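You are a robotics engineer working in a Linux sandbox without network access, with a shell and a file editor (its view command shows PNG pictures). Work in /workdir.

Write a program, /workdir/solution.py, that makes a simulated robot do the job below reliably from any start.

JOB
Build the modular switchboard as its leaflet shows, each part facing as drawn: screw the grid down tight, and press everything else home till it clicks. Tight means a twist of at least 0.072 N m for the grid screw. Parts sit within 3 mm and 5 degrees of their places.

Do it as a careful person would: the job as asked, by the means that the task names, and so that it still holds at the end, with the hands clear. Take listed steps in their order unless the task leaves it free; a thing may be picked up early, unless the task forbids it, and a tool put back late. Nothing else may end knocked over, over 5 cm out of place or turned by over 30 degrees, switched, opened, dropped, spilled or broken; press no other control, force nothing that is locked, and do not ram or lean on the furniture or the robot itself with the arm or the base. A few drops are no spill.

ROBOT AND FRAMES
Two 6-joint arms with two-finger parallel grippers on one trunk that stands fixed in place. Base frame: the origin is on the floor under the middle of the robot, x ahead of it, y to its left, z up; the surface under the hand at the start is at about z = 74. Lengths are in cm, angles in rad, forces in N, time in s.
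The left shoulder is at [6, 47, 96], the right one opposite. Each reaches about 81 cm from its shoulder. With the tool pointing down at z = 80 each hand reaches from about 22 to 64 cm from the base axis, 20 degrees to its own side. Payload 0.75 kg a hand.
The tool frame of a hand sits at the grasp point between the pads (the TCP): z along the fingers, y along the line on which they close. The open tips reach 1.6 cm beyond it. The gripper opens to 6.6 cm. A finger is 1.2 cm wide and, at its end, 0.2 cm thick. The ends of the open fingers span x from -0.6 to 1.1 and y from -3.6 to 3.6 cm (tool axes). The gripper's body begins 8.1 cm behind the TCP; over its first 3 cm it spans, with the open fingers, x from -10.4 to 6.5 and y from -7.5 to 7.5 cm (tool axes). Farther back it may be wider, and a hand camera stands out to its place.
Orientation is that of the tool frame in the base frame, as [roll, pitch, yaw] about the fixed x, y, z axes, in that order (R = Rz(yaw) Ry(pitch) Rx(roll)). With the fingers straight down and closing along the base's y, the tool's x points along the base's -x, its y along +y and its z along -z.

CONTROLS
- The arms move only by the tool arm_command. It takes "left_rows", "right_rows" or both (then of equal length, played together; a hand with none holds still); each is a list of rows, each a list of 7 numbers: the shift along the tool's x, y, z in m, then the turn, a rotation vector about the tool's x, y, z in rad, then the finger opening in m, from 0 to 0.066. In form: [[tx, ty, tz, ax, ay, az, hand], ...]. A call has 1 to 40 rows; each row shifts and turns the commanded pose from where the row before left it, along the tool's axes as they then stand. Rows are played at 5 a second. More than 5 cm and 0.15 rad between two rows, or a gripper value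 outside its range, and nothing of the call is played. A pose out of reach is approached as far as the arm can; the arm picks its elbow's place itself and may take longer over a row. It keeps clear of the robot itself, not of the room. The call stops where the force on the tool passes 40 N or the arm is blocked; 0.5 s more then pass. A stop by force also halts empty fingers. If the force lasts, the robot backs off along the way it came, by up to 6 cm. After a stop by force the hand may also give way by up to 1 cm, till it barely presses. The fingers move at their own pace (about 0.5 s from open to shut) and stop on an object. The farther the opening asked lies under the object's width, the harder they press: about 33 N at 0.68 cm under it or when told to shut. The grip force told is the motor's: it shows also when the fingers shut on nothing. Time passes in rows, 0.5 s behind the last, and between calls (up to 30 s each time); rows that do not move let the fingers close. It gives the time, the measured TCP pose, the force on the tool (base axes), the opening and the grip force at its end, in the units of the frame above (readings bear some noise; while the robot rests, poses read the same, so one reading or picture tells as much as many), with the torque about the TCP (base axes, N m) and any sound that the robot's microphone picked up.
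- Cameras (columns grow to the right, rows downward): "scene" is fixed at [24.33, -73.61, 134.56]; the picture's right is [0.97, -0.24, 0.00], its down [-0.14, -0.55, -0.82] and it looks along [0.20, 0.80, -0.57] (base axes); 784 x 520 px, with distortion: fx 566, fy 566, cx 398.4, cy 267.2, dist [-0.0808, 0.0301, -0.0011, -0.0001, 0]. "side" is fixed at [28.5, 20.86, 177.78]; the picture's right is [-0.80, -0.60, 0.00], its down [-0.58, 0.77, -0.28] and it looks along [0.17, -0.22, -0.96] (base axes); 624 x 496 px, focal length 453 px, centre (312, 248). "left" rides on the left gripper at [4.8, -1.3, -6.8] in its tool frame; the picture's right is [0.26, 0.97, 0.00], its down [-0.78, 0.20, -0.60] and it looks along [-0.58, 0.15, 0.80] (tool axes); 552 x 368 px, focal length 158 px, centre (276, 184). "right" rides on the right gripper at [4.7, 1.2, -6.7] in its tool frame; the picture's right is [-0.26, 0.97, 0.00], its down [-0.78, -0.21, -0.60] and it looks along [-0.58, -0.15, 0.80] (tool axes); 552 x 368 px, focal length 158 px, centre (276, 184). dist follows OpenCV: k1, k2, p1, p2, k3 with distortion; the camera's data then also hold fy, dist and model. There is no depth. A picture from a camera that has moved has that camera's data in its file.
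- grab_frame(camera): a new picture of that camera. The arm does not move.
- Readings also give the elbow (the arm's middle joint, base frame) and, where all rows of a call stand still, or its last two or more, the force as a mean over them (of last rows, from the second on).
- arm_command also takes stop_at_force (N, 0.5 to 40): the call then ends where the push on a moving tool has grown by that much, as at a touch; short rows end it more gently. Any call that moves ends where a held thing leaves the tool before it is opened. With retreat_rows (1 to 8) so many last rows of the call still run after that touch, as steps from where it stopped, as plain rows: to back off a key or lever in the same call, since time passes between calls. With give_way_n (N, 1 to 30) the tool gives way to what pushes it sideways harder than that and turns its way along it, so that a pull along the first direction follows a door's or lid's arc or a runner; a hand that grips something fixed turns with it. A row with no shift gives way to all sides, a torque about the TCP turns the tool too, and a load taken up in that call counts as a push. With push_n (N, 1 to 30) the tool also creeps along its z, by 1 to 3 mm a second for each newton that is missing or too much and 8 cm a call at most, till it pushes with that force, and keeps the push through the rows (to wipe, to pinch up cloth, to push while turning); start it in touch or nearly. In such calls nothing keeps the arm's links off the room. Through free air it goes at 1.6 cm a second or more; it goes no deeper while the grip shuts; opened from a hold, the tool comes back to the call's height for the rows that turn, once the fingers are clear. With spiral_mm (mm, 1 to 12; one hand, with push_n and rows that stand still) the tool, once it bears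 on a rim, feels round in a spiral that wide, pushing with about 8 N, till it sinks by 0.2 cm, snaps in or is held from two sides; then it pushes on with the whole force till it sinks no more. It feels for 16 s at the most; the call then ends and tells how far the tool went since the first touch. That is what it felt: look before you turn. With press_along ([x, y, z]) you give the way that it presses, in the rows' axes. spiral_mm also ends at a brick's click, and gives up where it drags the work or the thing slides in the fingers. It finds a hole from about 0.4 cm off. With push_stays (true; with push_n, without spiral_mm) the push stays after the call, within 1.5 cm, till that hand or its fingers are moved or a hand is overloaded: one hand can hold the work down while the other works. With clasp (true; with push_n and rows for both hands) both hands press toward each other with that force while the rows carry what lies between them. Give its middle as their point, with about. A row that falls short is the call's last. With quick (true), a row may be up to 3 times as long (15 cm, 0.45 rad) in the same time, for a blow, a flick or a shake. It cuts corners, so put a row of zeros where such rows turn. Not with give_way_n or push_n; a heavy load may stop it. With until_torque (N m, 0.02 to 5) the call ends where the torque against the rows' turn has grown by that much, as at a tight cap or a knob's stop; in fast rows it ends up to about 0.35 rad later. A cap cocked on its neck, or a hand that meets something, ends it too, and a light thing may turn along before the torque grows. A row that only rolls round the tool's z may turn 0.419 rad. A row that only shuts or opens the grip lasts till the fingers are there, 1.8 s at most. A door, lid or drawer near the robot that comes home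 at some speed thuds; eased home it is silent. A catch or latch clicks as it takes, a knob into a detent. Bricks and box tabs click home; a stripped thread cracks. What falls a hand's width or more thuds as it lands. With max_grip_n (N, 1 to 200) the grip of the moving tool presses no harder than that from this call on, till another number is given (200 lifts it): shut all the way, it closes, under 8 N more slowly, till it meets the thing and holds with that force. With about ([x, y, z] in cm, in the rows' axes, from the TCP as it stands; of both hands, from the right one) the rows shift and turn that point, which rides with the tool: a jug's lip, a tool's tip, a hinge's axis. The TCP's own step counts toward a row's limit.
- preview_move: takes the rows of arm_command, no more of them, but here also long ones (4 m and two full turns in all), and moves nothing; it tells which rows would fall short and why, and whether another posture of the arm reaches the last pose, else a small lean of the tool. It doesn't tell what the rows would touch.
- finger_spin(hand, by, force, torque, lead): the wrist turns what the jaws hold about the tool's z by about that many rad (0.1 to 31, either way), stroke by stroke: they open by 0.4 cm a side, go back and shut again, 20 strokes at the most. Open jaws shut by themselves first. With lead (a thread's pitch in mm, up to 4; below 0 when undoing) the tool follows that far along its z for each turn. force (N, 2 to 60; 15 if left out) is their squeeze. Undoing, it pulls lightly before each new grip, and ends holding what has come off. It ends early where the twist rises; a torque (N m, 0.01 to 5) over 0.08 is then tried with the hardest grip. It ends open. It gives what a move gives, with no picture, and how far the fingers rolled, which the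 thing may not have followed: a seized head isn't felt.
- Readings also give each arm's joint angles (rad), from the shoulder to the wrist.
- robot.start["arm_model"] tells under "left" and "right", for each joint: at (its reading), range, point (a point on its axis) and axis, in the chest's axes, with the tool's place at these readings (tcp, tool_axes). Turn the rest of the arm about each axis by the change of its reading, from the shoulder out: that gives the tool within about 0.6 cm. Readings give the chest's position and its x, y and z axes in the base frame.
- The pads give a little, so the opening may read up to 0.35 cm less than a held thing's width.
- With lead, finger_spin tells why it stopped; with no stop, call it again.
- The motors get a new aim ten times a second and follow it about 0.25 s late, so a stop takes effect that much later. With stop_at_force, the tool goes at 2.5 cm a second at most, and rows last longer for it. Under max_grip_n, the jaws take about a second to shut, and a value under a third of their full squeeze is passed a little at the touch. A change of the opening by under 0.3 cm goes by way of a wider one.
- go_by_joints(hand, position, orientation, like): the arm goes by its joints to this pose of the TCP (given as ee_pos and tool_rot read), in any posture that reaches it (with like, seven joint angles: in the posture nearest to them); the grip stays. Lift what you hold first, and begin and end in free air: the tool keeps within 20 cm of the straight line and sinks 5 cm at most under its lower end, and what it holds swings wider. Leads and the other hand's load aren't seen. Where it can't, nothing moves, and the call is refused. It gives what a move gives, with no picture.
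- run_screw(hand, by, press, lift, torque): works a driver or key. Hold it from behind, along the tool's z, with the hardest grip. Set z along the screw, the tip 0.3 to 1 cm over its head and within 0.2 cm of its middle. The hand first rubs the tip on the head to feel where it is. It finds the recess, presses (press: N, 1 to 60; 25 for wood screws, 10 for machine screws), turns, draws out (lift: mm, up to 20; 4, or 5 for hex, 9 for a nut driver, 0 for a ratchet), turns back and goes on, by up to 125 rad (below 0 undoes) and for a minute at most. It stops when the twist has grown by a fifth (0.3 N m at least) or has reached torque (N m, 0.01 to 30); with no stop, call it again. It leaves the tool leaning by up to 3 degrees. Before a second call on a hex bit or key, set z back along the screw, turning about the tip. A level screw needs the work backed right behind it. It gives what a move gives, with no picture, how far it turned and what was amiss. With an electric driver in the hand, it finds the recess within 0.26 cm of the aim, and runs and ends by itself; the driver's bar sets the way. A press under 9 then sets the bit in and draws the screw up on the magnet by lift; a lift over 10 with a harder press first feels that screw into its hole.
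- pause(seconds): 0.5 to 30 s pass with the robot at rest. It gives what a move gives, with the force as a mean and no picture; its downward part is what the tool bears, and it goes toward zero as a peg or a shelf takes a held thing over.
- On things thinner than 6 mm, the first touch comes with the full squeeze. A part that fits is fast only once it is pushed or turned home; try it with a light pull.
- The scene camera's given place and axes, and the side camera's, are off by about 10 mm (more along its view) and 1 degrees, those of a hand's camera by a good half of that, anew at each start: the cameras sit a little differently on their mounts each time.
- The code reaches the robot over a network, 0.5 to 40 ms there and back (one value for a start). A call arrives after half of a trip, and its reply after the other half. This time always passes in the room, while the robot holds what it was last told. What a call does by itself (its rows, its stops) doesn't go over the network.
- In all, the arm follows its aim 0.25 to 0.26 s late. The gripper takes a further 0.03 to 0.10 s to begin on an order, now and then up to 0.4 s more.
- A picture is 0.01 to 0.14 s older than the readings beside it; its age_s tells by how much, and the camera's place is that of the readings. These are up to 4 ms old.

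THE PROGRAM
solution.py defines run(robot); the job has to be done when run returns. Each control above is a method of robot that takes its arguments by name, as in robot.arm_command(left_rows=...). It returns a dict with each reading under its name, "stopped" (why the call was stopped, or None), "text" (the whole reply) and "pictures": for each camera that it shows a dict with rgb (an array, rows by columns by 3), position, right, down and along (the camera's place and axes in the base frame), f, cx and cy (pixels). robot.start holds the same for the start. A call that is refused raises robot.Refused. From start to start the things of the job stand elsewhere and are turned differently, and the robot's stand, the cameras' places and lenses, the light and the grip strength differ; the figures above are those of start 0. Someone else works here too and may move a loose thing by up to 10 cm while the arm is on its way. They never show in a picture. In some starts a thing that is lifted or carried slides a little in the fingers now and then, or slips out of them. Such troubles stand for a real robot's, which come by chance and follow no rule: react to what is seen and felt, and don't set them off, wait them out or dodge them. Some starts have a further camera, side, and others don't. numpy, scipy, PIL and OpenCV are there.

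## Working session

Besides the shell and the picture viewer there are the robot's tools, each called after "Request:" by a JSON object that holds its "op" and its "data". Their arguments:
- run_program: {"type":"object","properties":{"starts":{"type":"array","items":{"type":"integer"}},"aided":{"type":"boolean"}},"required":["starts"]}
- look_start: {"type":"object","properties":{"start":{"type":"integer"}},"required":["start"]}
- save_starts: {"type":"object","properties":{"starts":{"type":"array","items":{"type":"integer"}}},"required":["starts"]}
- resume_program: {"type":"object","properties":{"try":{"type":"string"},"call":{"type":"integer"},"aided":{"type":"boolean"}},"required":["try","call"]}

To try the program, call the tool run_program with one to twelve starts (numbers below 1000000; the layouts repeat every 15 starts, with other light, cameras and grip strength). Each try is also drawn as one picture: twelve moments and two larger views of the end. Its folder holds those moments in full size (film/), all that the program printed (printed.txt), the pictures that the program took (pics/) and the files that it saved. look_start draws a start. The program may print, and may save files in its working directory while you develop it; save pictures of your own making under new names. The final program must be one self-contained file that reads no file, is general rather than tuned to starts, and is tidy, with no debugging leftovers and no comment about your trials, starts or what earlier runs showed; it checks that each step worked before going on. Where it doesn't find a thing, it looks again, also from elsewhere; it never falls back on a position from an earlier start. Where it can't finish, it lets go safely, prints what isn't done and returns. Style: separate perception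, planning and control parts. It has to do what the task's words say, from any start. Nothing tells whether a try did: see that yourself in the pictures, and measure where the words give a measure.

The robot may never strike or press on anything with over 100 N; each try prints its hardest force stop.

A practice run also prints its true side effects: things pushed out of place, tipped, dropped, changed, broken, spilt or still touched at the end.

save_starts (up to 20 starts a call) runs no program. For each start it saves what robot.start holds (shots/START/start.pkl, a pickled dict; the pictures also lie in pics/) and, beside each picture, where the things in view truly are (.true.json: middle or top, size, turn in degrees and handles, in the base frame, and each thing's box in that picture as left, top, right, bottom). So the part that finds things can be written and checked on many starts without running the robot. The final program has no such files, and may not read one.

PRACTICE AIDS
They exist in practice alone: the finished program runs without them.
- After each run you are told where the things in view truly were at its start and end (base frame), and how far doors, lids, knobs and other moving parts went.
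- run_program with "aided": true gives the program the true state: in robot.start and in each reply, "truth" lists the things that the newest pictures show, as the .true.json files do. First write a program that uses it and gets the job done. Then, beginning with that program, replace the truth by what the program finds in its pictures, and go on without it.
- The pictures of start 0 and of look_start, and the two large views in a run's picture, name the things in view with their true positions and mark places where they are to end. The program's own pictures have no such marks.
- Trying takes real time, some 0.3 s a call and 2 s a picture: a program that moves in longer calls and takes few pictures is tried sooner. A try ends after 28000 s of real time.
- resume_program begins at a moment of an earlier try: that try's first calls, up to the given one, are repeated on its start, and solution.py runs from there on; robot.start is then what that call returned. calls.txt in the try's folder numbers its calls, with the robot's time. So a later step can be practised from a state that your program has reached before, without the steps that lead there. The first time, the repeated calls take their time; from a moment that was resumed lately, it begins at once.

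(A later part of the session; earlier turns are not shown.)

```bash
cd /workdir && cat src/c_perception.py
```

```text
# ======================================================================================
# Perception
# ======================================================================================


class Picture:
    """One picture of a hand camera, with the arm's state and the camera's pose in the work frame."""

    def __init__(self, shot, joints, opening, mount, camera):
        self.rgb = cv2.GaussianBlur(np.asarray(shot["rgb"], np.float32), (0, 0), 0.7)
        self.focal = shot["f"]
        self.middle = np.array([shot["cx"], shot["cy"]]) - 0.5
        self.size = np.array(self.rgb.shape[1::-1])
        self.joints, self.opening, self.mount, self.camera = joints, opening, mount, camera
        fingers = np.zeros(self.rgb.shape[:2], np.uint8)
        for corners in self.project(apply(self.tool, finger_corners(opening))):
            for piece in np.concatenate([corners[:-1], corners[1:]], 1):
                cv2.fillConvexPoly(fingers, cv2.convexHull(np.round(piece).astype(np.int32)), 1)
        self.fingers = cv2.dilate(fingers, np.ones((9, 9), np.uint8)) > 0

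    @property
    def eye(self):
        return self.camera[:3, 3]

    @property
    def tool(self):
        return self.camera @ inverse(self.mount)

    def project(self, points):
        local = (points - self.eye) @ self.camera[:3, :3]
        return local[..., :2] / np.maximum(local[..., 2:], 0.02) * self.focal + self.middle

    def shows(self, points):
        """Whether the points lie in the picture, and off the fingers or between them."""
        pixels, tool = self.project(points), self.tool
        inside = np.clip(pixels, 4, self.size - 5)
        between = (abs((points - tool[:3, 3]) @ tool[:3, :3]) < [4, self.opening / 2 + 0.25, 3]).all(-1)
        return (inside == pixels).all(-1) & (between | ~self.fingers[inside[..., 1].astype(int), inside[..., 0].astype(int)])

    def colours(self, pixels):
        flat = pixels.reshape(-1, 2).astype(np.float32)
        padded = np.resize(flat, (len(flat) // 1024 + 1, 1024, 2))
        values = cv2.remap(self.rgb, padded, None, cv2.INTER_LINEAR, borderMode=cv2.BORDER_REPLICATE)
        return values.reshape(-1, 3)[:len(flat)].reshape(pixels.shape[:-1] + (3,))

    def tones(self, points):
        """Logarithms of the colours at the points: lightness, red over blue, green over both."""
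        return np.log(self.colours(self.project(points)) + 8) @ np.array([[1 / 3] * 3, [1, 0, -1], [-0.5, 1, -0.5]]).T

    def mat_tone(self):
        points = lattice(np.arange(MAT_X[0] + 0.7, MAT_X[1]), np.arange(MAT_Y[0] + 0.5, MAT_Y[1]), [0])
        points = points[self.shows(points)]
        points = points[~self.blocked(points, [Thing(BOX)], 0.3)]
        tones = self.tones(points[np.argsort(length(points - self.eye))])
        tones = tones[tones[:, 1] < -0.15][:300]
        return np.median(tones, 0) if len(tones) > 10 else np.array([4.4, -0.35, 0.01])

    def blocked(self, points, things, margin=-0.03):
        hidden = np.zeros(len(points), bool)
        rays = unit(points - self.eye)
        for thing in things:
            near = ~hidden & (length(np.cross(rays, thing.pose[:3, 3] - self.eye)) < thing.shape.radius + 0.5)
            if near.any():
                hidden[near] = thing.hides(self.eye, points[near], margin)
        return hidden


@dataclass
class Fit:
    pose: np.ndarray
    information: np.ndarray
    sought: int
    found: int
    contrast: float  # like found, but faint edges such as wood grain count for little

    @property
    def share(self):
        return self.found / max(self.sought, 1)

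    @property
    def score(self):
        return self.contrast / (self.sought + 3)


def edge_points(picture, thing, others, spacing=6.0):
    """Points along the edges of the thing that the picture should show, and the edges' normals in it."""
    edges = apply(thing.pose, thing.shape.outline(apply(inverse(thing.pose), picture.eye)))
    along = edges[:, 1] - edges[:, 0]
    sight = edges.mean(1) - picture.eye
    counts = np.minimum(length(np.cross(along, sight)) / length(sight) ** 2 * picture.focal / spacing + 0.85, 60)
    index = np.repeat(np.arange(len(edges)), counts.astype(int))
    fractions = (np.arange(len(index)) - np.searchsorted(index, index) + 0.8) / (counts.astype(int)[index] + 0.6)
    points = edges[index, 0] + fractions[:, None] * along[index]
    pixels = picture.project(points)
    tangents = unit(picture.project(points + 1e-3 * along[index]) - pixels)
    keep = picture.shows(points) & (length(points - picture.eye) < 55)
    keep[keep] = ~picture.blocked(points[keep], [thing, *others])
    return points[keep], tangents[keep, ::-1] * [-1, 1]


def nearest_edges(picture, pixels, normals, reach):
    """Where the colour changes most within reach of the pixels, along the normals, and by how much."""
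    steps = np.arange(-reach - 1.5, reach + 1.6, 0.5)
    sideways = np.array([-2, -0.7, 0.7, 2])[:, None, None, None] * (normals[:, ::-1] * [-1, 1])[:, None]
    profile = picture.colours(pixels[:, None] + steps[:, None] * normals[:, None] + sideways).mean(0)
    change = length(profile[:, 2:] - profile[:, :-2])
    before, at, after, steps = change[:, :-2], change[:, 1:-1], change[:, 2:], steps[2:-2]
    score = ((at >= before) & (at > after)) * np.sqrt(at) * np.exp(-0.5 * (steps / (0.6 * reach)) ** 2)
    best = np.arange(len(pixels)), score.argmax(1)
    bend = np.minimum(before[best] - 2 * at[best] + after[best], -1e-6)
    offsets = steps[best[1]] + np.clip(0.25 * (before[best] - after[best]) / bend, -0.5, 0.5)
    return pixels + offsets[:, None] * normals, at[best] * (score[best] > 0)


def fit_edges(sights, pose, covariance, reaches, others=()):
    """Moves a pose, within its covariance, till the edges of the things that ride on it match the pictures.

    Each sight is a picture with these things, placed relative to the pose; the others may hide them.
    """
    guess, stiffness = pose, np.linalg.inv(covariance)
    for reach in reaches:
        local, planes, depths, strengths = [], [], [], []
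        for picture, things in sights:
            placed = [Thing(thing.shape, pose @ thing.pose) for thing in things]
            for thing in placed:
                points, normals = edge_points(picture, thing, [t for t in (*placed, *others) if t is not thing])
                pixels, strength = nearest_edges(picture, picture.project(points), normals, reach)
                view = inverse(picture.camera)[:3]
                planes.append(np.c_[normals * picture.focal, ((picture.middle - pixels) * normals).sum(1)] @ view)
                depths.append(np.tile(view[2], (len(points), 1)))
                local.append(apply(inverse(pose), points))
                strengths.append(strength)
        local, planes, depths, strengths = map(np.concatenate, (local, planes, depths, strengths))
        for scale in np.maximum(reach * 0.5 ** np.arange(5), 0.2 * reach + 0.2):
            points = apply(pose, local)
            depth = np.maximum((points * depths[:, :3]).sum(1) + depths[:, 3], 0.1)
            misses = ((points * planes[:, :3]).sum(1) + planes[:, 3]) / depth
            slopes = np.c_[planes[:, :3], np.cross(points - pose[:3, 3], planes[:, :3])] / depth[:, None]
            weights = np.minimum(strengths / 8, 1) ** 2 / (1 + (misses / scale) ** 2) ** 2 / max(1, scale) ** 2
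            information = slopes.T @ (slopes * weights[:, None])
            pull = slopes.T @ (weights * misses) + stiffness @ difference(pose, guess)
            pose = nudged(pose, -np.linalg.solve(information + stiffness, pull))
    contrast = strengths / (strengths + 10) @ np.exp(-0.5 * (misses / 0.8) ** 2)
    return Fit(pose, information, len(misses), int(((abs(misses) < 1) & (strengths > 3)).sum()), contrast)


class Calibration:
    """Where one arm's tool and camera truly are, learnt from pictures of its fingers and of the bench."""

    OFFSETS, SAG, ORIGIN, MOUNT = slice(0, 6), slice(6, 12), slice(12, 15), slice(15, 21)
    PRIOR = np.array([0.04, 0.02, 0.02, 0.05, 0.05, 0.05] + [0.01] * 6 + [30, 30, 0.5] + [0.7] * 3 + [0.012] * 3)
    SCATTER = spread(0.05, 0.05, 0.05, 0.003, 0.003, 0.003)

    def __init__(self, linkage, given_mount):
        self.linkage, self.given_mount = linkage, given_mount
        self.guess = np.zeros(len(self.PRIOR))
        self.guess[self.ORIGIN] = 45, 0, MAT_HEIGHT
        self.values, self.covariance = self.guess.copy(), spread(*self.PRIOR)
        self.stiffness = np.linalg.inv(self.covariance)
        self.views = []

    @property
    def mount(self):
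        return nudged(self.given_mount, self.values[self.MOUNT])

    @property
    def base(self):
        """The robot's base frame in the work frame."""
        return shift(*-self.values[self.ORIGIN])

    def error(self, q):
        return self.values[self.OFFSETS] + self.values[self.SAG] * self.linkage.weight_levers(q)

    def tool(self, q):
        return self.base @ self.linkage.pose(q + self.error(q))

    def joints(self, tools):
        """What the motors read when the tool is at these poses of the work frame."""
        true = self.linkage.joints(inverse(self.base) @ tools)
        return true - self.error(true - self.error(true))

    def camera(self, q):
        """The camera's pose, and its step for a unit change of each calibration value."""
        tool, motion = self.linkage.motion(q + self.error(q))
        camera = tool @ self.mount
        motion = lever(camera[:3, 3] - tool[:3, 3]) @ motion
        return self.base @ camera, np.hstack([motion, motion * self.linkage.weight_levers(q), -np.eye(6, 3),
                                              np.kron(np.eye(2), tool[:3, :3])])

    def learn_mount(self, mount, information):
        known = np.linalg.inv(np.linalg.inv(information + np.eye(6)) + spread(*[0.015] * 3, *[0.002] * 3))
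        block_of = self.MOUNT, self.MOUNT
        self.stiffness[block_of] = np.diag(self.PRIOR[self.MOUNT] ** -2) + known
        self.values[self.MOUNT] = self.guess[self.MOUNT] = difference(mount, self.given_mount)
        self.covariance = np.linalg.inv(self.stiffness)

    def learn_view(self, q, camera, information):
        self.views.append((q, camera, np.linalg.inv(np.linalg.inv(information + 1e-3 * np.eye(6)) + self.SCATTER)))
        if len(self.views) > 60:
            del self.views[20]
        for _ in range(4 if len(self.views) < 12 else 1):
            stiffness, pull = self.stiffness.copy(), self.stiffness @ (self.guess - self.values)
            for joints, seen, weight in self.views:
                expected, slopes = self.camera(joints)
                miss = difference(seen, expected)
                if len(self.views) > 8:
                    weight = weight / np.sqrt(1 + miss @ weight @ miss / 12)
                stiffness += slopes.T @ weight @ slopes
                pull += slopes.T @ weight @ miss
            self.covariance = np.linalg.inv(stiffness)
            self.values = self.values + self.covariance @ pull

    def revise(self, pictures, things):
        """Learns anew from all these pictures, each fitted with the knowledge of all. Tells how well they fit."""
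        fits = []
        for picture in pictures:
            picture.camera = self.camera(picture.joints)[0]
            fits.append(hunt_camera(picture, 4 * self.doubt(picture.joints), things))
            picture.camera = fits[-1].pose
        self.views = []
        for picture, fit in zip(pictures, fits):
            if fit.share > 0.75:
                self.learn_view(picture.joints, fit.pose, fit.information)
        return np.median([fit.share for fit in fits])

    def doubt(self, q):
        """The covariance of the camera's pose."""
        slopes = self.camera(q)[1]
        return slopes @ self.covariance @ slopes.T + 2 * self.SCATTER


def locate(pictures, thing, covariance, reaches, others=()):
    """Fits the pose of one thing to the pictures."""
    return fit_edges([(picture, [Thing(thing.shape)]) for picture in pictures], thing.pose, covariance, reaches, others)


def locate_camera(sights, covariance, reaches, others=()):
    """Fits the pose of the camera, the same in all the sights, to things whose places are known."""
    camera = sights[0][0].camera
    riding = [(picture, [Thing(t.shape, inverse(camera) @ t.pose) for t in things]) for picture, things in sights]
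    fit = fit_edges(riding, camera, covariance, reaches, others)
    return replace(fit, pose=camera @ inverse(fit.pose) @ camera)


def hunt_camera(picture, covariance, things, others=()):
    """Fits a camera whose pose is in wide doubt; each fit is tried again from where it would be one edge off."""
    expected = picture.camera
    blur = picture.focal * np.sqrt(np.trace(covariance[:3, :3]) / picture.eye[2] ** 2 + np.trace(covariance[3:, 3:]))
    reaches = [reach for reach in (14, 9, 6, 4) if reach < 3 * blur] + [3, 2]
    best = locate_camera([(picture, things)], covariance, reaches, others)
    at_box = lever(BOX_TOP * Z - picture.eye)[:3]
    steps = covariance @ at_box.T @ np.linalg.inv(at_box @ covariance @ at_box.T + spread(0.05, 0.05, 0.1))
    for _ in range(4 if blur > 4 or best.share < 0.85 else 0):
        fits = [best]
        for step in np.r_[steps.T, -steps.T] * np.tile([1, 1, 1.5], 2)[:, None]:
            picture.camera = nudged(best.pose, step)
            fits.append(locate_camera([(picture, things)], covariance, (6, 4, 3, 2), others))
        best = max(fits, key=lambda fit: fit.score + 0.01 * (fit is best))
        if best is fits[0]:
            break
    picture.camera = expected
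    return best


def place_camera(picture, covariance, things, others, load):
    """Fits the camera to near things, whose edges may lie close together or behind the load in the hand."""
    expected, best = picture.camera, None
    for x, y in ((0, 0), (0.25, 0), (-0.25, 0), (0, 0.25), (0, -0.25)):
        picture.camera = shift(x, y) @ expected
        for reaches, margin in (((6, 4, 3), 0.2), ((2, 2), 0.1)):
            held = [Thing(load.shape.grown(margin), picture.tool @ load.pose)] if load else []
            fit = locate_camera([(picture, things)], covariance, reaches, others + held)
            picture.camera = fit.pose
        if best is None or fit.share > best.share + 0.03:
            best = fit
        if best.share > 0.92:
            break
    return best


def find_mount(pictures):
    """The camera's pose in the tool frame, from pictures of the dark fingers before a light wall."""
    given = pictures[0].mount
    offsets = lattice(*[np.linspace(-1.8, 1.8, 25)] * 3)
    contrast, sights = 0, []
    for picture in pictures:
        picture.camera = given
        picture.fingers[:] = False
        fingers = Thing(Shape(finger_edges(picture.opening, picture.eye)))
        points, normals = edge_points(picture, fingers, [], 12)
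        cores = np.c_[0.3 + 0 * points[:, 0], np.sign(points[:, 1]) * (picture.opening / 2 + 0.55), 0 * points[:, 0]]
        normals *= np.sign(((picture.project(points) - picture.project(cores)) * normals).sum(1))[:, None]
< truncated lines 294-358 >
...8), (0, 0, 3.5)]))
        width = abs(np.linalg.det([head - foot, unit(along - foot)]))
        if width > 0.7 and picture.shows(wall).all() and not picture.blocked(wall, others, 0.1).any():
            shade = (picture.tones(top) - picture.tones(wall))[:, 0] @ np.sign(xs) / 6
            evidence += np.clip(50 * (width - 0.4) * shade, -12, 12)
    return evidence


def arrow_evidence(pictures, part, others):
    """The log odds that the grid's yellow arrow points the way that its pose has it."""
    evidence = 0.0
    points = apply(part.pose, lattice([-0.42, 0.42], [-0.42, 0.42], [0.5]))
    for picture in pictures:
        if picture.shows(points).all() and not picture.blocked(points, others).any():
            evidence += np.clip(15 * picture.tones(points)[:, 1] @ [1, 1, -1, -1], -12, 12)
    return evidence


FACING_SIGNS = {ROCKER: rocker_evidence, GRID: arrow_evidence}
CELL = 0.125
SURE, LIKELY = 0.7, 0.42  # the marks from which on a part counts as seen: anywhere, and where it was before


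def edge_field(pictures, low, high, height, things):
    """How edges run on a level plane where the pictures agree: complex numbers at twice their normals' angle."""
    rows, columns = np.ceil(np.subtract(high, low) / CELL / 4).astype(int)
    coarse = lattice(low[0] + CELL * (4 * np.arange(rows) + 1.5), low[1] + CELL * (4 * np.arange(columns) + 1.5), [height])
    plane = np.array([[0, CELL, low[0]], [CELL, 0, low[1]], [0, 0, height], [0, 0, 1]])
    size = 4 * columns, 4 * rows
    total, weights = np.zeros(size[::-1], np.complex64), 0.02
    for picture in pictures:
        distance = length(coarse - picture.eye)
        weight = picture.shows(coarse) * (distance < 36) * (picture.eye[2] - height) / distance * (15 / distance) ** 2
        weight[weight > 0] *= ~picture.blocked(coarse[weight > 0], things)
        if weight.max() > 0:
            lens = np.array([[picture.focal, 0, picture.middle[0]], [0, picture.focal, picture.middle[1]], Z])
            flat = cv2.warpPerspective(picture.rgb, lens @ inverse(picture.camera)[:3] @ plane, size,
                                       flags=cv2.WARP_INVERSE_MAP | cv2.INTER_LINEAR, borderMode=cv2.BORDER_REPLICATE)
            slopes = cv2.Scharr(flat, -1, 0, 1, scale=1 / 32) + 1j * cv2.Scharr(flat, -1, 1, 0, scale=1 / 32)
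            squares = np.einsum("ijk,ijk->ij", slopes, slopes)
            weight = cv2.resize(np.maximum(weight, 0).reshape(rows, columns).astype(np.float32), size)
            total += squares * (weight / (abs(squares) + 60))
            weights += weight
    return total / weights


def top_outline(shape, pose):
    """The main edges of a shape as seen from above: their height, and points and directions as complex numbers."""
    eye = apply(inverse(pose), 6 * shape.radius * Z)
    points, ways = [], []
    for start, end in shape.outline(eye):
        way = pose[:3, :3] @ (end - start)
        count = int(length(way[:2]) / 0.05)
        points += [start + (i + 0.5) / count * (end - start) for i in range(count)]
        ways += [unit(way[:2])] * count
    shown = ~shape.hides(eye, np.array(points))
    points, ways = apply(pose, points)[shown], np.array(ways)[shown]
    height = np.percentile(points[:, 2], 55, method="nearest")
    level = abs(points[:, 2] - height) < 0.3
    return round(height, 2), points[level, :2] @ [1, 1j], ways[level] @ [1, 1j]


def outline_matches(field, points, ways, sector, count):
    """The places (from the field's corner) and the yaws within the sector at which an outline lies best."""
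    radius = abs(points).max()
    stride = 4 if radius > 8 else 1
    cell = stride * CELL
    field = field.reshape(len(field) // stride, stride, -1, stride).mean((1, 3))
    half = int(radius / cell) + 3
    yaws = np.linspace(0, sector, int(sector * radius / (2.5 * cell)) + 1, endpoint=False)
    best, best_yaw = np.full(field.shape, -1.0, np.float32), np.zeros(field.shape)
    for yaw in yaws:
        spots, pattern = points * np.exp(1j * yaw) / cell, np.zeros((2 * half + 1,) * 2, np.complex64)
        np.add.at(pattern, tuple(np.round([spots.real, spots.imag]).astype(int) + half), -ways ** 2 * np.exp(2j * yaw))
        match = sum(cv2.filter2D(np.ascontiguousarray(of(field)), -1, np.ascontiguousarray(of(pattern)),
                                 borderType=cv2.BORDER_CONSTANT) for of in (np.real, np.imag)) / len(points)
        best, best_yaw = np.maximum(best, match), np.where(match > best, yaw, best_yaw)
    peaks = np.argwhere((best == cv2.dilate(best, np.ones((13, 13)))) & (best > 0.2 / stride ** 0.5))
    peaks = peaks[np.argsort(-best[tuple(peaks.T)])[:count]]
    return [(peak * cell + (cell - CELL) / 2, best_yaw[tuple(peak)]) for peak in peaks]


def resting_poses(kind, tipped):
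    """The ways in which a part lies on a level plane, with the turn after which each looks the same from above."""
    if kind is DRIVER:
        return [(DRIVER_LYING, 2 * np.pi)]
    if not tipped:
        return [(shift(), 2 * np.pi / kind.outlines)]
    if kind is SCREW:
        return [(SCREW_LYING, 2 * np.pi)]
    poses = []
    for rotation, repeats in ((np.pi * X, kind.outlines), (np.pi / 2 * X, 1), (np.pi / 2 * Y, 1))[:2 + (kind.outlines == 2)]:
        corners = apply(turn(rotation), kind.shape.edges.reshape(-1, 3))
        middle = (corners.min(0) + corners.max(0)) / 2
        poses.append((shift(-middle[0], -middle[1], -corners[:, 2].min()) @ turn(rotation), 2 * np.pi / repeats))
    return poses


def nearest_pictures(pictures, thing, count):
    points = apply(thing.pose, thing.shape.surface())
    worth = np.array([p.shows(points).mean() / length(p.eye - points.mean(0)) ** 2 for p in pictures])
    return [pictures[i] for i in np.argsort(-worth)[:count] if worth[i] > max(0.25 * worth.max(), 3e-4)]


def examine(pictures, kind, pose, others, habit=0.0):
    """Fits a part of this kind near the pose and turns it the right way round. Gives it with a mark of about 1.

    The habit is by how much another way round must look better than the given one.
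    """
    pictures = nearest_pictures(pictures, Thing(kind.shape, pose), 6)
    turns = kind.turns(kind.outlines)[:kind.outlines // kind.symmetry]
    if min(colour_miss(pictures, Part(kind, pose @ t), others) for t in turns) > 0.66:
        return 0.0, None
    tilt = 0.01 if tilt_of(pose) < 0.05 else 0.1
    scale = pictures[0].focal / length(pictures[0].eye - pose[:3, 3])
    reaches = [reach for reach in (9, 6, 4) if reach < scale * (0.3 + 0.04 * kind.shape.radius)] + [3, 2]
    covariance = spread(0.3, 0.3, 0.03 + 2 * tilt, tilt, tilt, 0.1)
    fits = [locate(pictures, Thing(kind.shape, pose @ shift(z=along)), covariance, reaches, others)
            for along in ((0, 0.8, -0.8, 1.6) if kind is DRIVER else (0,))]
    pose = max(fits, key=lambda fit: fit.share).pose
    unhidden = sum(len(edge_points(picture, Thing(kind.shape, pose), [])[0]) for picture in pictures)
    marked = []
    for t in turns:
        fit = locate(pictures, Thing(kind.shape, pose @ t), covariance / 4, [2], others)
        part = Part(kind, fit.pose)
        part.evidence = FACING_SIGNS[kind](pictures, part, others) if kind in FACING_SIGNS else 0.0
        marked.append((fit.found / max(fit.sought + 3, 0.75 * unhidden) + 0.25 - colour_miss(pictures, part, others), part))
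    return max(marked, key=lambda entry: entry[0] + 0.1 * entry[1].evidence + habit * (entry is marked[0]))


def recognise(pictures, part, others):
    """Looks for a known part within a few millimetres of its pose. Gives a mark, and the part as it is seen."""
    best = 0.0, None
    for x, y in ((0, 0), (0, 0.5), (0, -0.5), (0.5, 0), (-0.5, 0)):
        mark, seen = examine(pictures, part.kind, shift(x, y) @ part.pose, others, habit=0.1)
        if mark > best[0] + 0.04:
            best = mark, seen
        if best[0] > 0.95:
            break
    return best


def overlap(part, others):
    core = apply(part.pose, (part.shape.surface() + part.shape.surface().mean(0)) / 2)
    return any(other.distance(core).min() < 0 or part.distance(apply(other.pose, other.shape.centres)).min() < 0
               for other in others)


def can_rest(part, things):
    """Whether something bears the part, and nothing else takes up its room."""
    footprint = apply(part.pose, part.shape.surface())
    footprint[:, 2] = footprint[:, 2].min()
    return min(thing.distance(footprint).min() for thing in things) < 0.3 and not overlap(part, things)


def find_parts(pictures, kinds, areas, things, tipped=False):
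    """Finds parts of these kinds, each at most as often as it is listed, that rest on the areas (low, high, z)."""
    found, fields = [], {}
    for _, group in itertools.groupby(sorted(kinds, key=lambda k: -k.shape.radius), lambda k: k.shape.radius > 2.5):
        wanted, marked, known = list(group), [], [*things, *found]
        for kind, area in itertools.product(dict.fromkeys(wanted), range(len(areas))):
            low, high, z = np.subtract(areas[area][0], 4), np.add(areas[area][1], 4), areas[area][2]
            for rest, sector in resting_poses(kind, tipped):
                height, points, ways = top_outline(kind.shape, rest)
                if (area, height) not in fields:
                    fields[area, height] = edge_field(pictures, low, high, z + height, known)
                count = int(np.clip(np.prod(high - low) / 60, 4, 14))
                for place, yaw in outline_matches(fields[area, height], points, ways, sector, count):
                    pose = shift(*low + place, z) @ turn(yaw * Z) @ rest
                    if (place > 3).all() and (place < high - low - 3).all():
                        marked.append(examine(pictures, kind, pose, known))
        for mark, part in sorted(marked, key=lambda entry: -entry[0]):
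            if mark > 0.4: part.mark = mark  #dbg
            if mark > SURE and part.kind in wanted and can_rest(part, [*things, *found]):
                wanted.remove(part.kind)
                found.append(part)
    return found


def locate_held(picture, shape, holds):
    """Fits the pose, in the tool's frame, of the part between the fingers.

    It is near one of the given holds, unless it has slid or swung. Gives the fit and the hold to expect from now on.
    """
    tool, tiny = picture.tool, shape.high[0] < 0.5
    axes = np.kron(np.eye(2), tool[:3, :3]) @ lever(holds[0][:3, 3] - PAD)

    def fitted(hold, play, reaches):
        covariance = axes @ spread(play, 0.04, play, 0.07 if tiny else 0.02, 0.3 * play, 0.02) @ axes.T
        fit = locate([picture], Thing(shape, tool @ hold), covariance, reaches)
        return replace(fit, pose=inverse(tool) @ fit.pose)

    def moved(xs, zs, pitches):
        return [fitted(shift(*PAD + [x, 0, z]) @ turn(pitch * Y) @ shift(*-PAD) @ hold, 0.16, reaches)
                for x, z, pitch in lattice(xs, zs, pitches)]

    def merit(fit):
        odds = 0.25 * abs(difference(fit.pose, hold)[4]) - (fit is still) * (0.08 if tiny else 0.025)
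        return fit.contrast / max(fit.sought, still.sought, 1) - odds

    reaches = (6, 4, 3, 2) if shape.radius > 3 else (3, 2)
    sways = [shift(*PAD) @ turn(angle * X) @ shift(*-PAD) for angle in ((0, -0.1, 0.1) if tiny else (0,))]
    still, hold = max(((fitted(sway @ hold, 0.08, reaches), hold) for hold in holds for sway in sways),
                      key=lambda pair: pair[0].score)
    best = max([still, *moved(np.linspace(-0.6, 0.6, 5), [0, 0.3] if tiny else [-0.3, 0, 0.3, 0.6], [0])], key=merit)
    if best.share < (0.55 if tiny else 0.85):
        best = max([best, *moved([-0.4, 0, 0.4], [0, 0.4], np.array([-2, -1, 1, 2]) * min(0.2, 0.8 / shape.radius))], key=merit)
    return best, (hold if best is still and shape.radius < 3 else best.pose)


def trace_blade(picture, background, pose, reach):
    """Where the screwdriver's blade shows against an earlier picture without it, within reach of its given pose.

    Gives its tip and a point on its shaft, both on the plane through the given axis that faces the camera.
    """
    cell, axis = 0.03, pose[:3, 2]
    across = unit(np.cross(axis, picture.eye - pose[:3, 3]))
    lateral, axial = np.arange(-reach - 1, reach + 1, cell), np.arange(-reach - 1, 8, cell)
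    points = pose[:3, 3] + axial[:, None, None] * axis + lateral[:, None] * across
    behind = picture.eye + unit(points - picture.eye) * length(pose[:3, 3] - picture.eye)
    shown = picture.shows(points) & background.shows(behind)
    change = np.log((picture.colours(picture.project(points)) + 15) / (background.colours(background.project(behind)) + 15))
    change = np.clip(length(change - np.median(change[shown], 0)) - 0.1, 0, 1.2) * shown
    ridge = cv2.filter2D(np.minimum(change, 0.4), -1, np.repeat([[-1, 0, 1, 1, 0, -1]], [7, 3, 7, 8, 3, 7], 1) / 14)
    rows, columns = np.flatnonzero(axial > 0.5)[::3], np.flatnonzero(abs(lateral) < reach)
    slopes = np.linspace(-0.06, 0.06, 25)[:, None] - lateral[columns] / HANDLE
    lines = np.clip(columns[:, None] + np.round(slopes[..., None] * axial / cell).astype(int), 5, len(lateral) - 6)
    scores = ridge[rows, lines[..., rows]].mean(-1)
    line = lines[np.unravel_index(scores.argmax(), scores.shape)]
    band = np.take_along_axis(change, np.clip(line[:, None] + np.arange(-20, 21), 0, len(lateral) - 1), 1)
    heights, widths = np.meshgrid(np.arange(-25, 26) * cell, abs(np.arange(-15, 16)) * cell, indexing="ij")
    point = np.float32(widths < np.minimum(0.25, 0.07 + 0.5 * heights)) * (heights > 0)
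    match = cv2.matchTemplate(np.float32(band), point, cv2.TM_CCOEFF_NORMED)[axial[25:-25] < reach]
    row, column = np.add(np.unravel_index(match.argmax(), match.shape), (25, -5))
    trace_blade.seen = change, match.max(), scores.max(), row, line  #dbg
    if match.max() < 0.6:
        return None
    return points[row, line[row] + column], points[-1, line[-1]]


def locate_driver(sights, pose, reach):
    """The screwdriver's pose from pictures with their backgrounds; None unless each of them shows its blade."""
    about_handle = lever(-HANDLE * pose[:3, 2])
    covariance = about_handle @ spread(0.4, 0.4, 0.4 * reach, 0.03 * reach, 0.03 * reach, 1e-3) @ about_handle.T
    stiffness, pull = np.linalg.inv(covariance), np.zeros(6)
    for picture, background in sights:
        seen = trace_blade(picture, background, pose, reach)
        if seen is None:
            return None
        for point, height in zip(seen, (0, 8)):
            ray, offset = point - picture.eye, height * pose[:3, 2]
            across = unit(np.cross(pose[:3, 2], ray))
            for normal in (across / 0.06,) if height else (across / 0.02, unit(np.cross(across, ray)) / 0.04):
                slope = normal @ lever(offset)[:3]
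                stiffness += np.outer(slope, slope)
                pull += slope * (normal @ (point - pose[:3, 3] - offset))
    return nudged(pose, np.linalg.solve(stiffness, pull))
```

```bash
cd /workdir && cat src/d_planning.py
```

```text
# ======================================================================================
# Planning
# ======================================================================================

LEANS = lattice(*[np.linspace(-40, 40, 9) * DEG] * 2, [0])
ATTITUDES = np.array([turn(lean) @ turn(roll * Z) @ FINGERS_DOWN for lean in LEANS[length(LEANS) < 43 * DEG]
                      for roll in np.arange(-180, 180, 20) * DEG])
FINGER_GAP, SEAT_GAP = 0.9, 0.25  # how much wider than a part the fingers open: on the bench, and in the box
SKEWS = np.arange(-45, 46, 15) * DEG  # closing fingers turn a part that lies this much askew to them
RELAY_COST, SKEW_COST = 5, 12
CRAMPED = 14  # the cost from which on it may pay to move other parts out of the way first
STROKE = 5.2  # how far the wrist turns a screw in one go
SWING = np.linspace(0.84, -0.84, 22)  # the headings through which a level hand turns the upright screwdriver
DRIVER_RELAY = shift(*RACK_PLACES[0] + np.array([0, 1.6, -0.35])) @ turn(-93.7 * DEG * X) @ shift(z=-HANDLE)


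class Failure(Exception):
    """A step did not work."""


def strain(arm, tools):
    """How hard it is for the arm to work finely at these tool poses; infinite where it cannot get there."""
    linkage, q = arm.linkage, arm.calibration.joints(tools)
    spare = (np.minimum(q - linkage.low, linkage.high - q) / [0.1, 0.04, 0.1, 0.1, 0.06, 0.15]).min(-1)
    bend = np.minimum(q[..., 2], (q + arm.calibration.error(q))[..., 2]) - linkage.crank
    stretch = 1 / np.sin(np.maximum(bend, 0.1) / 2)
    cost = 0.5 * np.maximum(stretch - 2, 0) ** 2 + np.maximum(2 - spare, 0) ** 2
    return np.where((spare > 1) & (bend > 0.3) & (linkage.posture * q[..., 4] > 0.3) & (abs(q[..., 3]) < 1.6), cost, np.inf)


def clearance(body, tools, things):
    """For each tool pose, the least room between the body (points with their margins) and the things."""
    points, margins = body
    if tools[..., 0, 0].size * len(points) > 40_000:
        return np.concatenate([clearance(body, half, things) for half in np.array_split(tools, 2)])
    placed = points @ np.swapaxes(tools[..., :3, :3], -1, -2) + tools[..., None, :3, 3]
    room = np.full(placed.shape[:-1], 5.0)
    for thing in things:
        local = apply(inverse(thing.pose), placed)
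        near = ((local > thing.shape.low - 4) & (local < thing.shape.high + 4)).all(-1)
        room[near] = np.minimum(room[near], thing.shape.distance(local[near]))
    return (room - margins).min(-1)


def within_reach(arm, tool, pivot=np.zeros(3)):
    """The tool pose, leant towards the shoulder about a point of its frame as far as it takes for the arm to reach it."""
    shoulder = apply(arm.calibration.base, arm.linkage.shoulder)
    for _ in range(45):
        if length(tool[:3, 3] - tool[:3, 2] * arm.linkage.hand - shoulder) < arm.linkage.span - 1.2:
            break
        lean = DEG * unit(np.cross(shoulder - tool[:3, 3], tool[:3, 2]))
        tool = nudged(tool @ shift(*pivot), np.r_[0, 0, 0, lean]) @ shift(*-pivot)
    return tool


def sweep(arm, start, goal, pace=1.0):
    """Tool poses, a row apart, along a straight line; the last joint turns evenly, within its range."""
    rolls = arm.calibration.joints(np.array([start, goal]))[:, 5]
    swing = unit(np.cross(start[:3, 2], goal[:3, 2])) * np.arccos(np.clip(start[:3, 2] @ goal[:3, 2], -1, 1))
    way = goal[:3, 3] - start[:3, 3]
    count = int(max(length(way) / 3.5, (np.ptp(rolls) + length(swing) + length(way[:2]) / 50) / 0.13) / pace) + 1
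    poses = []
    for fraction in np.arange(1, count) / count:
        pose = within_reach(arm, nudged(start, fraction * np.r_[way, swing]))
        roll = rolls[0] + fraction * (rolls[1] - rolls[0]) - arm.calibration.joints(pose)[5]
        poses.append(pose @ turn(arm.linkage.sense * roll * Z))
    return poses + [goal]


def route(arm, goal, things):
    """The lowest free way to the goal: straight up, across, and straight down."""
    start, body = arm.tool, arm.body()
    tips = [pose[2, 3] for pose in (start, goal)]
    best, least = None, np.inf
    retreats = np.array([(0, 0), (-5, 0), (0, 5), (-10, 0), (-3, 10)]) * [1, np.sign(arm.linkage.shoulder[1])]
    for retreat, rise in itertools.product(retreats, (0, 1.5, 3, 4.5, 6, 8, 10, 13, 16)):
        ends = [within_reach(arm, shift(z=max(min(tips) + rise - pose[2, 3], 0)) @ pose) for pose in (start, goal)]
        stops = [ends[0], *(within_reach(arm, shift(*retreat) @ end) for end in ends if retreat.any()), ends[1]]
        across = [pose for a, b in itertools.pairwise(stops) for pose in sweep(arm, a, b)]
        if np.isinf(strain(arm, np.array(across))).any():
            continue
        room = clearance(body, np.array([ends[0], *across]), things)
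        risk = (np.maximum(1.8 - room, 0) ** 3).sum()
        if room.min() > -0.6 and risk < 0.9 * least:
            best, least = sweep(arm, start, ends[0], 0.6) + across + sweep(arm, ends[1], goal, 0.5), risk
        if least == 0:
            break
    if best is None:
        raise Failure("there is no free way for the arm")
    return best


def viewpoints(arm, target, distance, things, glance=0.0):
    """Free tool poses from which the hand camera has the target in the open part of its picture, a glance aside."""
    eye = arm.calibration.mount[:3, 3]
    tools, outward = ATTITUDES.copy(), unit(eye * [1, 1, 0])
    tools[:, :3, 3] = target - tools[:, :3, :3] @ (eye + distance * apply(turn(glance * outward), unit(Z - 0.2 * outward)))
    tools = tools[strain(arm, tools) < 2]
    return tools[clearance(arm.body(), tools, things) > 2]


def search_pattern(near):
    """Points to look at, each with the camera's distance: three rounds over the bench, outwards from a point."""
    views = []
    for distance, offset in ((17, 0), (14, 4), (21, -3)):
        targets = lattice(np.array([-10, 2, 13]) + offset / 2, np.arange(-36, 37, 9) + offset, [2])
        targets[:, 2] += 3 * (abs(targets[:, :2]) < [BOX_X, BOX_Y]).all(1)
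        views += [(target, distance) for target in targets[np.argsort(length(targets[:, :2] - near[:2]))]]
    return views


def grasps(kind):
    """Tool poses in the part's frame that hold it, and the part's width between the pads."""
    tools, widths = [], []
    for (point, heading, width), half, pitch in itertools.product(kind.grips, (0, np.pi), range(-180, 180, 6)):
        slope = np.sin(pitch * DEG)
        setback = 0.28 * np.sign(slope) * (kind is SCREW and abs(slope) > 0.6)  # keeps the tips off the mat where it lies
        tools.append(shift(*point) @ turn((heading + half + np.pi / 2) * Z) @ shift(setback) @ turn(pitch * DEG * Y)
                     @ FINGERS_DOWN @ shift(*-PAD))
        widths.append(width)
    return np.array(tools), np.array(widths)


def hold_costs(kind, tools):
    """What speaks against these grasps anywhere: that they are shallow, or that a screw's head hides its shaft."""
    shallow = tools[:, 2, :3] @ PAD + tools[:, 2, 3] > kind.grips[0][0][2] + 0.1
    return 8.0 * shallow + 1.5 * (kind is SCREW) * (tools[:, 2, 0] > -0.15)


def posture_cost(arm, tools):
    tilt = np.arccos(np.clip(-tools[..., 2, 2], -1, 1))
    camera_high = np.maximum(tools[..., 2, 0], 0)
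    cost = strain(arm, tools) + (tilt / (30 * DEG)) ** 2 + (tools[..., 2, 1] / 0.15) ** 2 + 2 * camera_high
    return np.where((tilt < 56 * DEG) & (abs(tools[..., 2, 1]) < 0.4), cost, np.inf)


def crowding_cost(arm, tools, opening, things):
    """The cost of the hand's nearness to things while it comes straight down to the tool poses."""
    opening, descent = min(opening, WIDEST), np.array([shift(z=rise) @ tools for rise in (0, 1, 2.5, 4.5)])
    body = hand_points(opening, arm.calibration.mount)
    exposed = [thing for thing in things if isinstance(thing, Part) and thing.exposed]
    room = np.min([clearance(body, poses, [thing for thing in things if thing not in exposed]) for poses in descent], 0)
    costs = np.where(room > -0.1, (np.maximum(0.6 - room, 0) / 0.33) ** 2, np.inf)
    for part in exposed:
        near = np.flatnonzero(np.isfinite(costs) & (length(tools[:, :3, 3] - part.pose[:3, 3]) < 20))
        if len(near):
            poses = descent[:3, near]
            rim = (apply(part.pose, part.shape.edges[:, 0]) - poses[..., None, :3, 3]) @ poses[..., :3, :3]
            room = np.minimum([clearance(body, at, [part]) for at in poses], finger_distance(rim, opening).min(-1)).min(0)
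            wanted = 1.4 if part.pose[0, 3] < MAT_X[0] + 2 else 0.85
            costs[near] += np.where(room > 0, (np.maximum(wanted - room, 0) / 0.3) ** 2, np.inf)
    return costs


def grasp_costs(arm, tools, openings, things):
    """What it costs to have the hand at each of the tool poses, with the fingers that far open."""
    costs = posture_cost(arm, tools)
    for opening in set(openings):
        chosen = (costs < 30) & (openings == opening)
        costs[chosen] += crowding_cost(arm, tools[chosen], opening, things)
    return np.where((costs < 30) & (openings < WIDEST), costs, np.inf)


def askew(tools, widths, skew):
    """The grasps turned about the upright through their pads, and the openings that they then need."""
    pads = tools[:, :3, :3] @ PAD + tools[:, :3, 3]
    turned = turn(skew * Z) @ tools
    turned[:, :3, 3] += pads - apply(turn(skew * Z), pads)
    return turned, (widths + 2.3 * abs(np.sin(skew))) / np.cos(skew) + FINGER_GAP


@dataclass
class Carry:
    """One way to take a part and to put it somewhere else."""
    cost: float = np.inf
    arm: object = None
    take: np.ndarray = None  # the tool in the part's frame as the fingers close
    opening: float = 0.0
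    held: np.ndarray = None  # the part in the tool's frame once they have closed
    width: float = 0.0
    goal: np.ndarray = None
    final: bool = True  # whether the goal is the part's seat, and not a place to change the grasp
    then: object = None  # the carry that is to follow

    def ends(self, pose):
        """The tool's poses wherever it takes or leaves a part that starts from this pose."""
        return [pose @ self.take, self.goal @ inverse(self.held), *(self.then.ends(self.goal) if self.then else ())]


def cheapest(carries):
    return min(carries, key=lambda carry: carry.cost, default=Carry())


def plan_direct(arms, kind, pose, goals, things, gap=FINGER_GAP, skews=(0,)):
    """The best way to move a part to one of the goals in a single grasp, which opens by the gap there."""
    tools, widths = grasps(kind)
    carries = []
    for arm, skew in itertools.product(arms, skews):
        takes, openings = askew(pose @ tools, widths, skew)
        costs = grasp_costs(arm, takes, openings, things) + SKEW_COST * abs(skew) + hold_costs(kind, tools)
        usable = np.flatnonzero(np.isfinite(costs))
        for goal in goals if len(usable) else ():
            total = costs[usable] + 1.5 * grasp_costs(arm, goal @ tools[usable], widths[usable] + gap, things)
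            i = usable[total.argmin()]
            carries.append(Carry(total.min(), arm, inverse(pose) @ takes[i], openings[i], inverse(tools[i]), widths[i], goal))
    return cheapest(carries)


def free_places(kind, rests, things):
    """Poses on the mat, in these ways of resting, where the part has room all round; for a plate, the empty racks."""
    if kind.plate:
        places = np.array([shift(*place) @ t for place in RACK_PLACES for t in kind.turns(2)])
        return places[clearance((kind.shape.surface() * 0.9, 0), shift(z=0.3) @ places, things) > 0.1]
    spots = [shift(*spot) for spot in lattice(np.arange(-10.6, 18, 1.5), np.arange(-38, 38, 1.5), [0])]
    yaws = kind.turns(1 if kind.symmetry == ROUND and len(rests) == 1 else 12)
    places = (np.array(spots)[:, None] @ np.array([yaw @ rest for yaw in yaws for rest in rests])).reshape(-1, 4, 4)
    corners = kind.shape.corners() @ np.swapaxes(places[:, :3, :3], 1, 2) + places[:, None, :3, 3]
    places = places[((corners[..., 0] > MAT_X[0]) & (abs(corners[..., 1]) < MAT_Y[1])).all(1)]
    others = [thing for thing in things if thing.shape is not BENCH]
    for points, rise in ((kind.shape.corners(), 0), (kind.shape.surface(), 0), (kind.shape.surface(), 1.5)):
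        places = places[clearance((points, 0), shift(z=rise) @ places, others) > 1.0]
    return places


def plan_relay(arms, part, places, things, goals=(), skews=(0,)):
    """A carry to one of the places; where goals are given, to one from which a second carry leads to them."""
    tools, widths = grasps(part.kind)

    def ease(ends):
        costs = np.full(len(places), np.inf)
        for arm in arms:
            there = np.min([grasp_costs(arm, *end, things) for end in ends], 0) + hold_costs(part.kind, tools)
            usable = np.argsort(there)[:min(np.isfinite(there).sum(), 80)]
            here = posture_cost(arm, places[:, None] @ tools[usable])
            costs = np.minimum(costs, (there[usable] + here).min(1, initial=np.inf))
        return costs

    def toppling(poses):
        return (part.kind is SCREW) * (6 + np.maximum(MAT_X[0] + 5 - poses[..., 0, 3], 0))

    rough = ease([askew(part.pose @ tools, widths, skew) for skew in skews]) + toppling(places)
    if goals:
        rough += ease([(goal @ tools, widths + SEAT_GAP) for goal in goals])
    best, tried = Carry(), 0
    while rough.min(initial=np.inf) < best.cost - 1 and tried < (10 if best.arm else 60):
        place, tried = places[rough.argmin()], tried + 1
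        rough += 1.5 * (length(places[:, :3, 3] - place[:3, 3]) < 2) * (places[:, :3, 0] @ place[:3, 0] > 0.8)
        first = plan_direct(arms, part.kind, part.pose, [place], things, skews=skews)
        first.cost += toppling(place)
        if goals:
            first.then = plan_direct(arms, part.kind, place, goals, things, SEAT_GAP)
            first.cost += first.then.cost
        best = cheapest([best, first])
    return replace(best, cost=best.cost + RELAY_COST, final=False)


def plan_towards(arms, parts, seat_pose, things):
    """Of these like parts the one that is the easiest to bring to the seat, and its next carry."""
    kind = parts[0].kind
    goals = [seat_pose @ t for t in kind.turns(kind.symmetry)]

    def direct(part, around):
        return plan_direct(arms, kind, part.pose, goals, around, SEAT_GAP)

    def relay(part, around):
        return plan_relay(arms, part, free_places(kind, [shift()], around), around, goals)

    def fetch(part, around):
        """Brings nearer what no hand can take squarely, and lays on its side what lies upside down."""
        sides = [rest @ t for rest, _ in resting_poses(kind, True)[1:] for t in kind.turns(2)]
        if tilt_of(part.pose) > 2:
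            return plan_relay(arms, part, free_places(kind, sides, around), around)
        if tilt_of(part.pose) > 1 or np.isinf(plan_direct(arms, kind, part.pose, [part.pose], around).cost):
            return plan_relay(arms, part, free_places(kind, [shift()], around), around, skews=SKEWS)
        return Carry()

    best = parts[0], Carry()
    for (good_enough, way), part in itertools.product(((0, direct), (RELAY_COST + 4, relay), (99, fetch)), parts):
        if best[1].cost > good_enough:
            carry = way(part, [thing for thing in things if thing is not part])
            best = min(best, (part, carry), key=lambda plan: plan[1].cost)
    return best


def plan_carry(arms, parts, seat_pose, things, loose):
    """The next part to take, and its carry: one of these like parts, or a loose one that is in the hand's way."""
    best = plan_towards(arms, parts, seat_pose, things)
    if best[1].cost < CRAMPED:
        return best
    movable = [other for other in loose if other not in parts and other.exposed]
    part, carry = plan_towards(arms, parts, seat_pose, [thing for thing in things if thing not in movable])
    if carry.cost + CRAMPED < best[1].cost + RELAY_COST:
        ends = np.array(carry.ends(part.pose))
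        kept_free = [Thing(Shape(solids=block(9, 5, -12, 2, -2)), end) for end in ends]
        nuisance = {other: crowding_cost(carry.arm, ends, carry.opening, [other]).max()
                    + 99 * (clearance((part.shape.surface(), 0), carry.goal, [other]) < 1) for other in movable}
        for other in sorted((other for other in movable if nuisance[other] > 2), key=nuisance.get, reverse=True):
            around = [thing for thing in things if thing is not other]
            aside = plan_relay(arms, other, free_places(other.kind, [shift()], around + kept_free), around)
            if aside.cost + 4 < best[1].cost:
                return other, aside
    if np.isinf(best[1].cost):
        raise Failure(f"no hand can take the {part.kind.name} where it lies")
    return best


def plan_set_down(arm, things):
    """A free place near the hand where it can stand or lay down what it holds."""
    kind = arm.load.kind
    lying = [rest @ t for rest, _ in resting_poses(kind, True) for t in kind.turns(kind.outlines)]
    for rests in ([shift()], lying):
        places = free_places(kind, rests, things)
        tools = places @ inverse(arm.load.pose)
        costs = posture_cost(arm, tools) + 0.05 * length(tools[:, :3, 3] - arm.tool[:3, 3])
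        near = np.argsort(costs)[:200]
        costs = costs[near] + crowding_cost(arm, tools[near], arm.width + FINGER_GAP, things)
        if np.isfinite(costs).any():
            return places[near[costs.argmin()]]
    raise Failure(f"there is no place to put the {kind.name} down")


def plan_press(arms, part, point, things):
    """The arm, the opening and the tool's pose with which the fingertips touch the part on both sides of the point."""
    tools, widths = grasps(part.kind)
    tools, openings = part.pose @ tools, (0.78 if part.kind is FAN else 0.5) * widths
    lowest = FINGERTIP - np.clip(5 * tools[:, 2, :1], -0.48, 0.48) * X
    tools[:, :3, 3] = point - (tools[:, :3, :3] @ lowest[..., None])[..., 0]
    costs = np.array([grasp_costs(arm, shift(z=0.2) @ tools, openings, things) for arm in arms])
    if np.isinf(costs.min()):
        raise Failure(f"no hand can press on the {part.kind.name}")
    arm, best = np.unravel_index(costs.argmin(), costs.shape)
    return arms[arm], openings[best], tools[best]


def plan_turning(arms, point):
    """The arm that can best spin its upright tool over the point, and the tool's pose at the start of a stroke."""
    options = []
    for arm in arms:
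        tool = within_reach(arm, shift(*point) @ FINGERS_DOWN @ shift(z=-FINGERTIP[2]))
        tool = shift(*point - apply(tool, FINGERTIP * Z)) @ tool
        tool = tool @ turn(-arm.linkage.sense * arm.calibration.joints(tool)[5] * Z)
        options.append((strain(arm, tool) + 100 * tilt_of(tool @ FINGERS_DOWN), arm, tool @ turn(-STROKE / 2 * Z)))
    cost, arm, tool = min(options, key=lambda option: option[0])
    if np.isinf(cost):
        raise Failure("no hand can stand upright over the screw")
    return arm, tool


def handle_holds(stations, pitches, depths):
    """Poses of the screwdriver across the fingers, with its tip on the camera's side and pitched forward."""
    return [shift(*FINGERTIP - depth * Z) @ turn(-(90 + pitch) * DEG * Y) @ shift(z=-station)
            for station, pitch, depth in lattice(stations, pitches, depths)]


WORKING_HOLDS = handle_holds([HANDLE], [0, 5], [1.25, 1.1, 0.95, 0.8])
FAR_HOLDS = handle_holds([HANDLE, HANDLE + 3], [0, 10, 20, 25, 30, 35], [1.05, 0.85, 0.7, 0.55])


def plan_handling(arm, pose, holds, things):
    """The best of these holds for a screwdriver that lies at the pose. The goal is that pose, spun to suit the hand."""
    spun, width, carries = pose @ np.array(DRIVER.turns(120)), 2 * DRIVER.shape.high[0], []
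    for hold in holds:
        tools, fingertip = spun @ inverse(hold), apply(inverse(hold), FINGERTIP)
        costs = strain(arm, tools) + 10 * (1 + tools[:, 2, 2]) - 16 * length(fingertip[:2]) + abs(fingertip[2] - HANDLE)
        usable = np.flatnonzero((costs < 20) & (tools[:, 2, 2] < -0.6))
        if len(usable):
            costs = costs[usable] + crowding_cost(arm, tools[usable], width + FINGER_GAP, things)
            carries.append(Carry(costs.min(), arm, inverse(hold), width + FINGER_GAP, hold, width, spun[usable[costs.argmin()]]))
    return cheapest(carries)


def plan_laying(arm, places, things):
    """The first of these places at which the hand can let go of the screwdriver, just above it if need be."""
    for place, rise in itertools.product(places, (0.1, 0.35, 0.6)):
        carry = plan_handling(arm, shift(z=rise) @ place, [arm.load.pose], things)
        if np.isfinite(carry.cost):
            return carry.goal
    raise Failure("there is no place to put the screwdriver down")


def driving_pose(arm, hold, tip, heading):
    """The tool's pose that has the screwdriver upright on its tip, swung by the heading out of the arm's plane."""
    outward, fingers = tip - apply(arm.calibration.base, arm.linkage.shoulder), hold[2, :3]
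    yaw = np.arctan2(outward[1], outward[0]) - np.arctan2(fingers[1], fingers[0]) + heading
    return shift(*tip) @ turn(yaw * Z) @ inverse(hold)


def driving_room(arm, head):
    """The room that the screwdriver and the hand take up while they work over a screw's head."""
    hand = Shape(solids=span((-24, 3.5), (-5.8, 5.8), (-32, -3)) + span((0, 6.6), (-3, 3), (-10, -6)))
    return [Thing(Shape(solids=drum(0.5, 0, 10) + drum(2, 10, 35)), shift(*head)),
            *(Thing(hand, driving_pose(arm, arm.load.pose, head, heading)) for heading in SWING[::7])]


def plan_watching(arm, picture, point, things):
    """The two tool poses from which the camera that took the picture best tells where a blade stands over the point."""
    tools, blade = np.empty((0, 4, 4)), point + np.array([*ring(0.7, 0), *ring(1.5, 3), *ring(1, 6.5)])
    for distance, glance in lattice([12, 14, 16, 19, 22, 26], [0, -0.4, 0.4, -0.7, 0.7]):
        if len(tools) < 600:
            more = viewpoints(arm, point + 2.5 * Z, distance, things, glance)
            cameras = more @ arm.calibration.mount
            shown = picture.shows(apply(picture.camera, (blade - cameras[:, None, :3, 3]) @ cameras[:, :3, :3])).all(1)
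            steep = unit(cameras[:, :3, 3] - point)[:, 2] > 0.4
            tools = np.concatenate([tools, more[shown & steep & (arm.calibration.joints(more)[:, 4] > 0.5)]])
    rays = (tools @ arm.calibration.mount)[:, :3, 3] - point
    blur = length(rays) / np.sqrt(length(unit(rays)[:, :2]))
    joints = arm.calibration.joints(tools)
    costs = np.hypot(blur[:, None], blur) / (length(np.cross(unit(rays)[:, None], unit(rays))) + 1e-6)
    costs *= 1 + 0.06 * length(joints[:, None] - joints)
    if costs.min(initial=np.inf) > 200:
        raise Failure("the other hand cannot watch the screw")
    return [tools[i] for i in np.unravel_index(costs.argmin(), costs.shape)]
```

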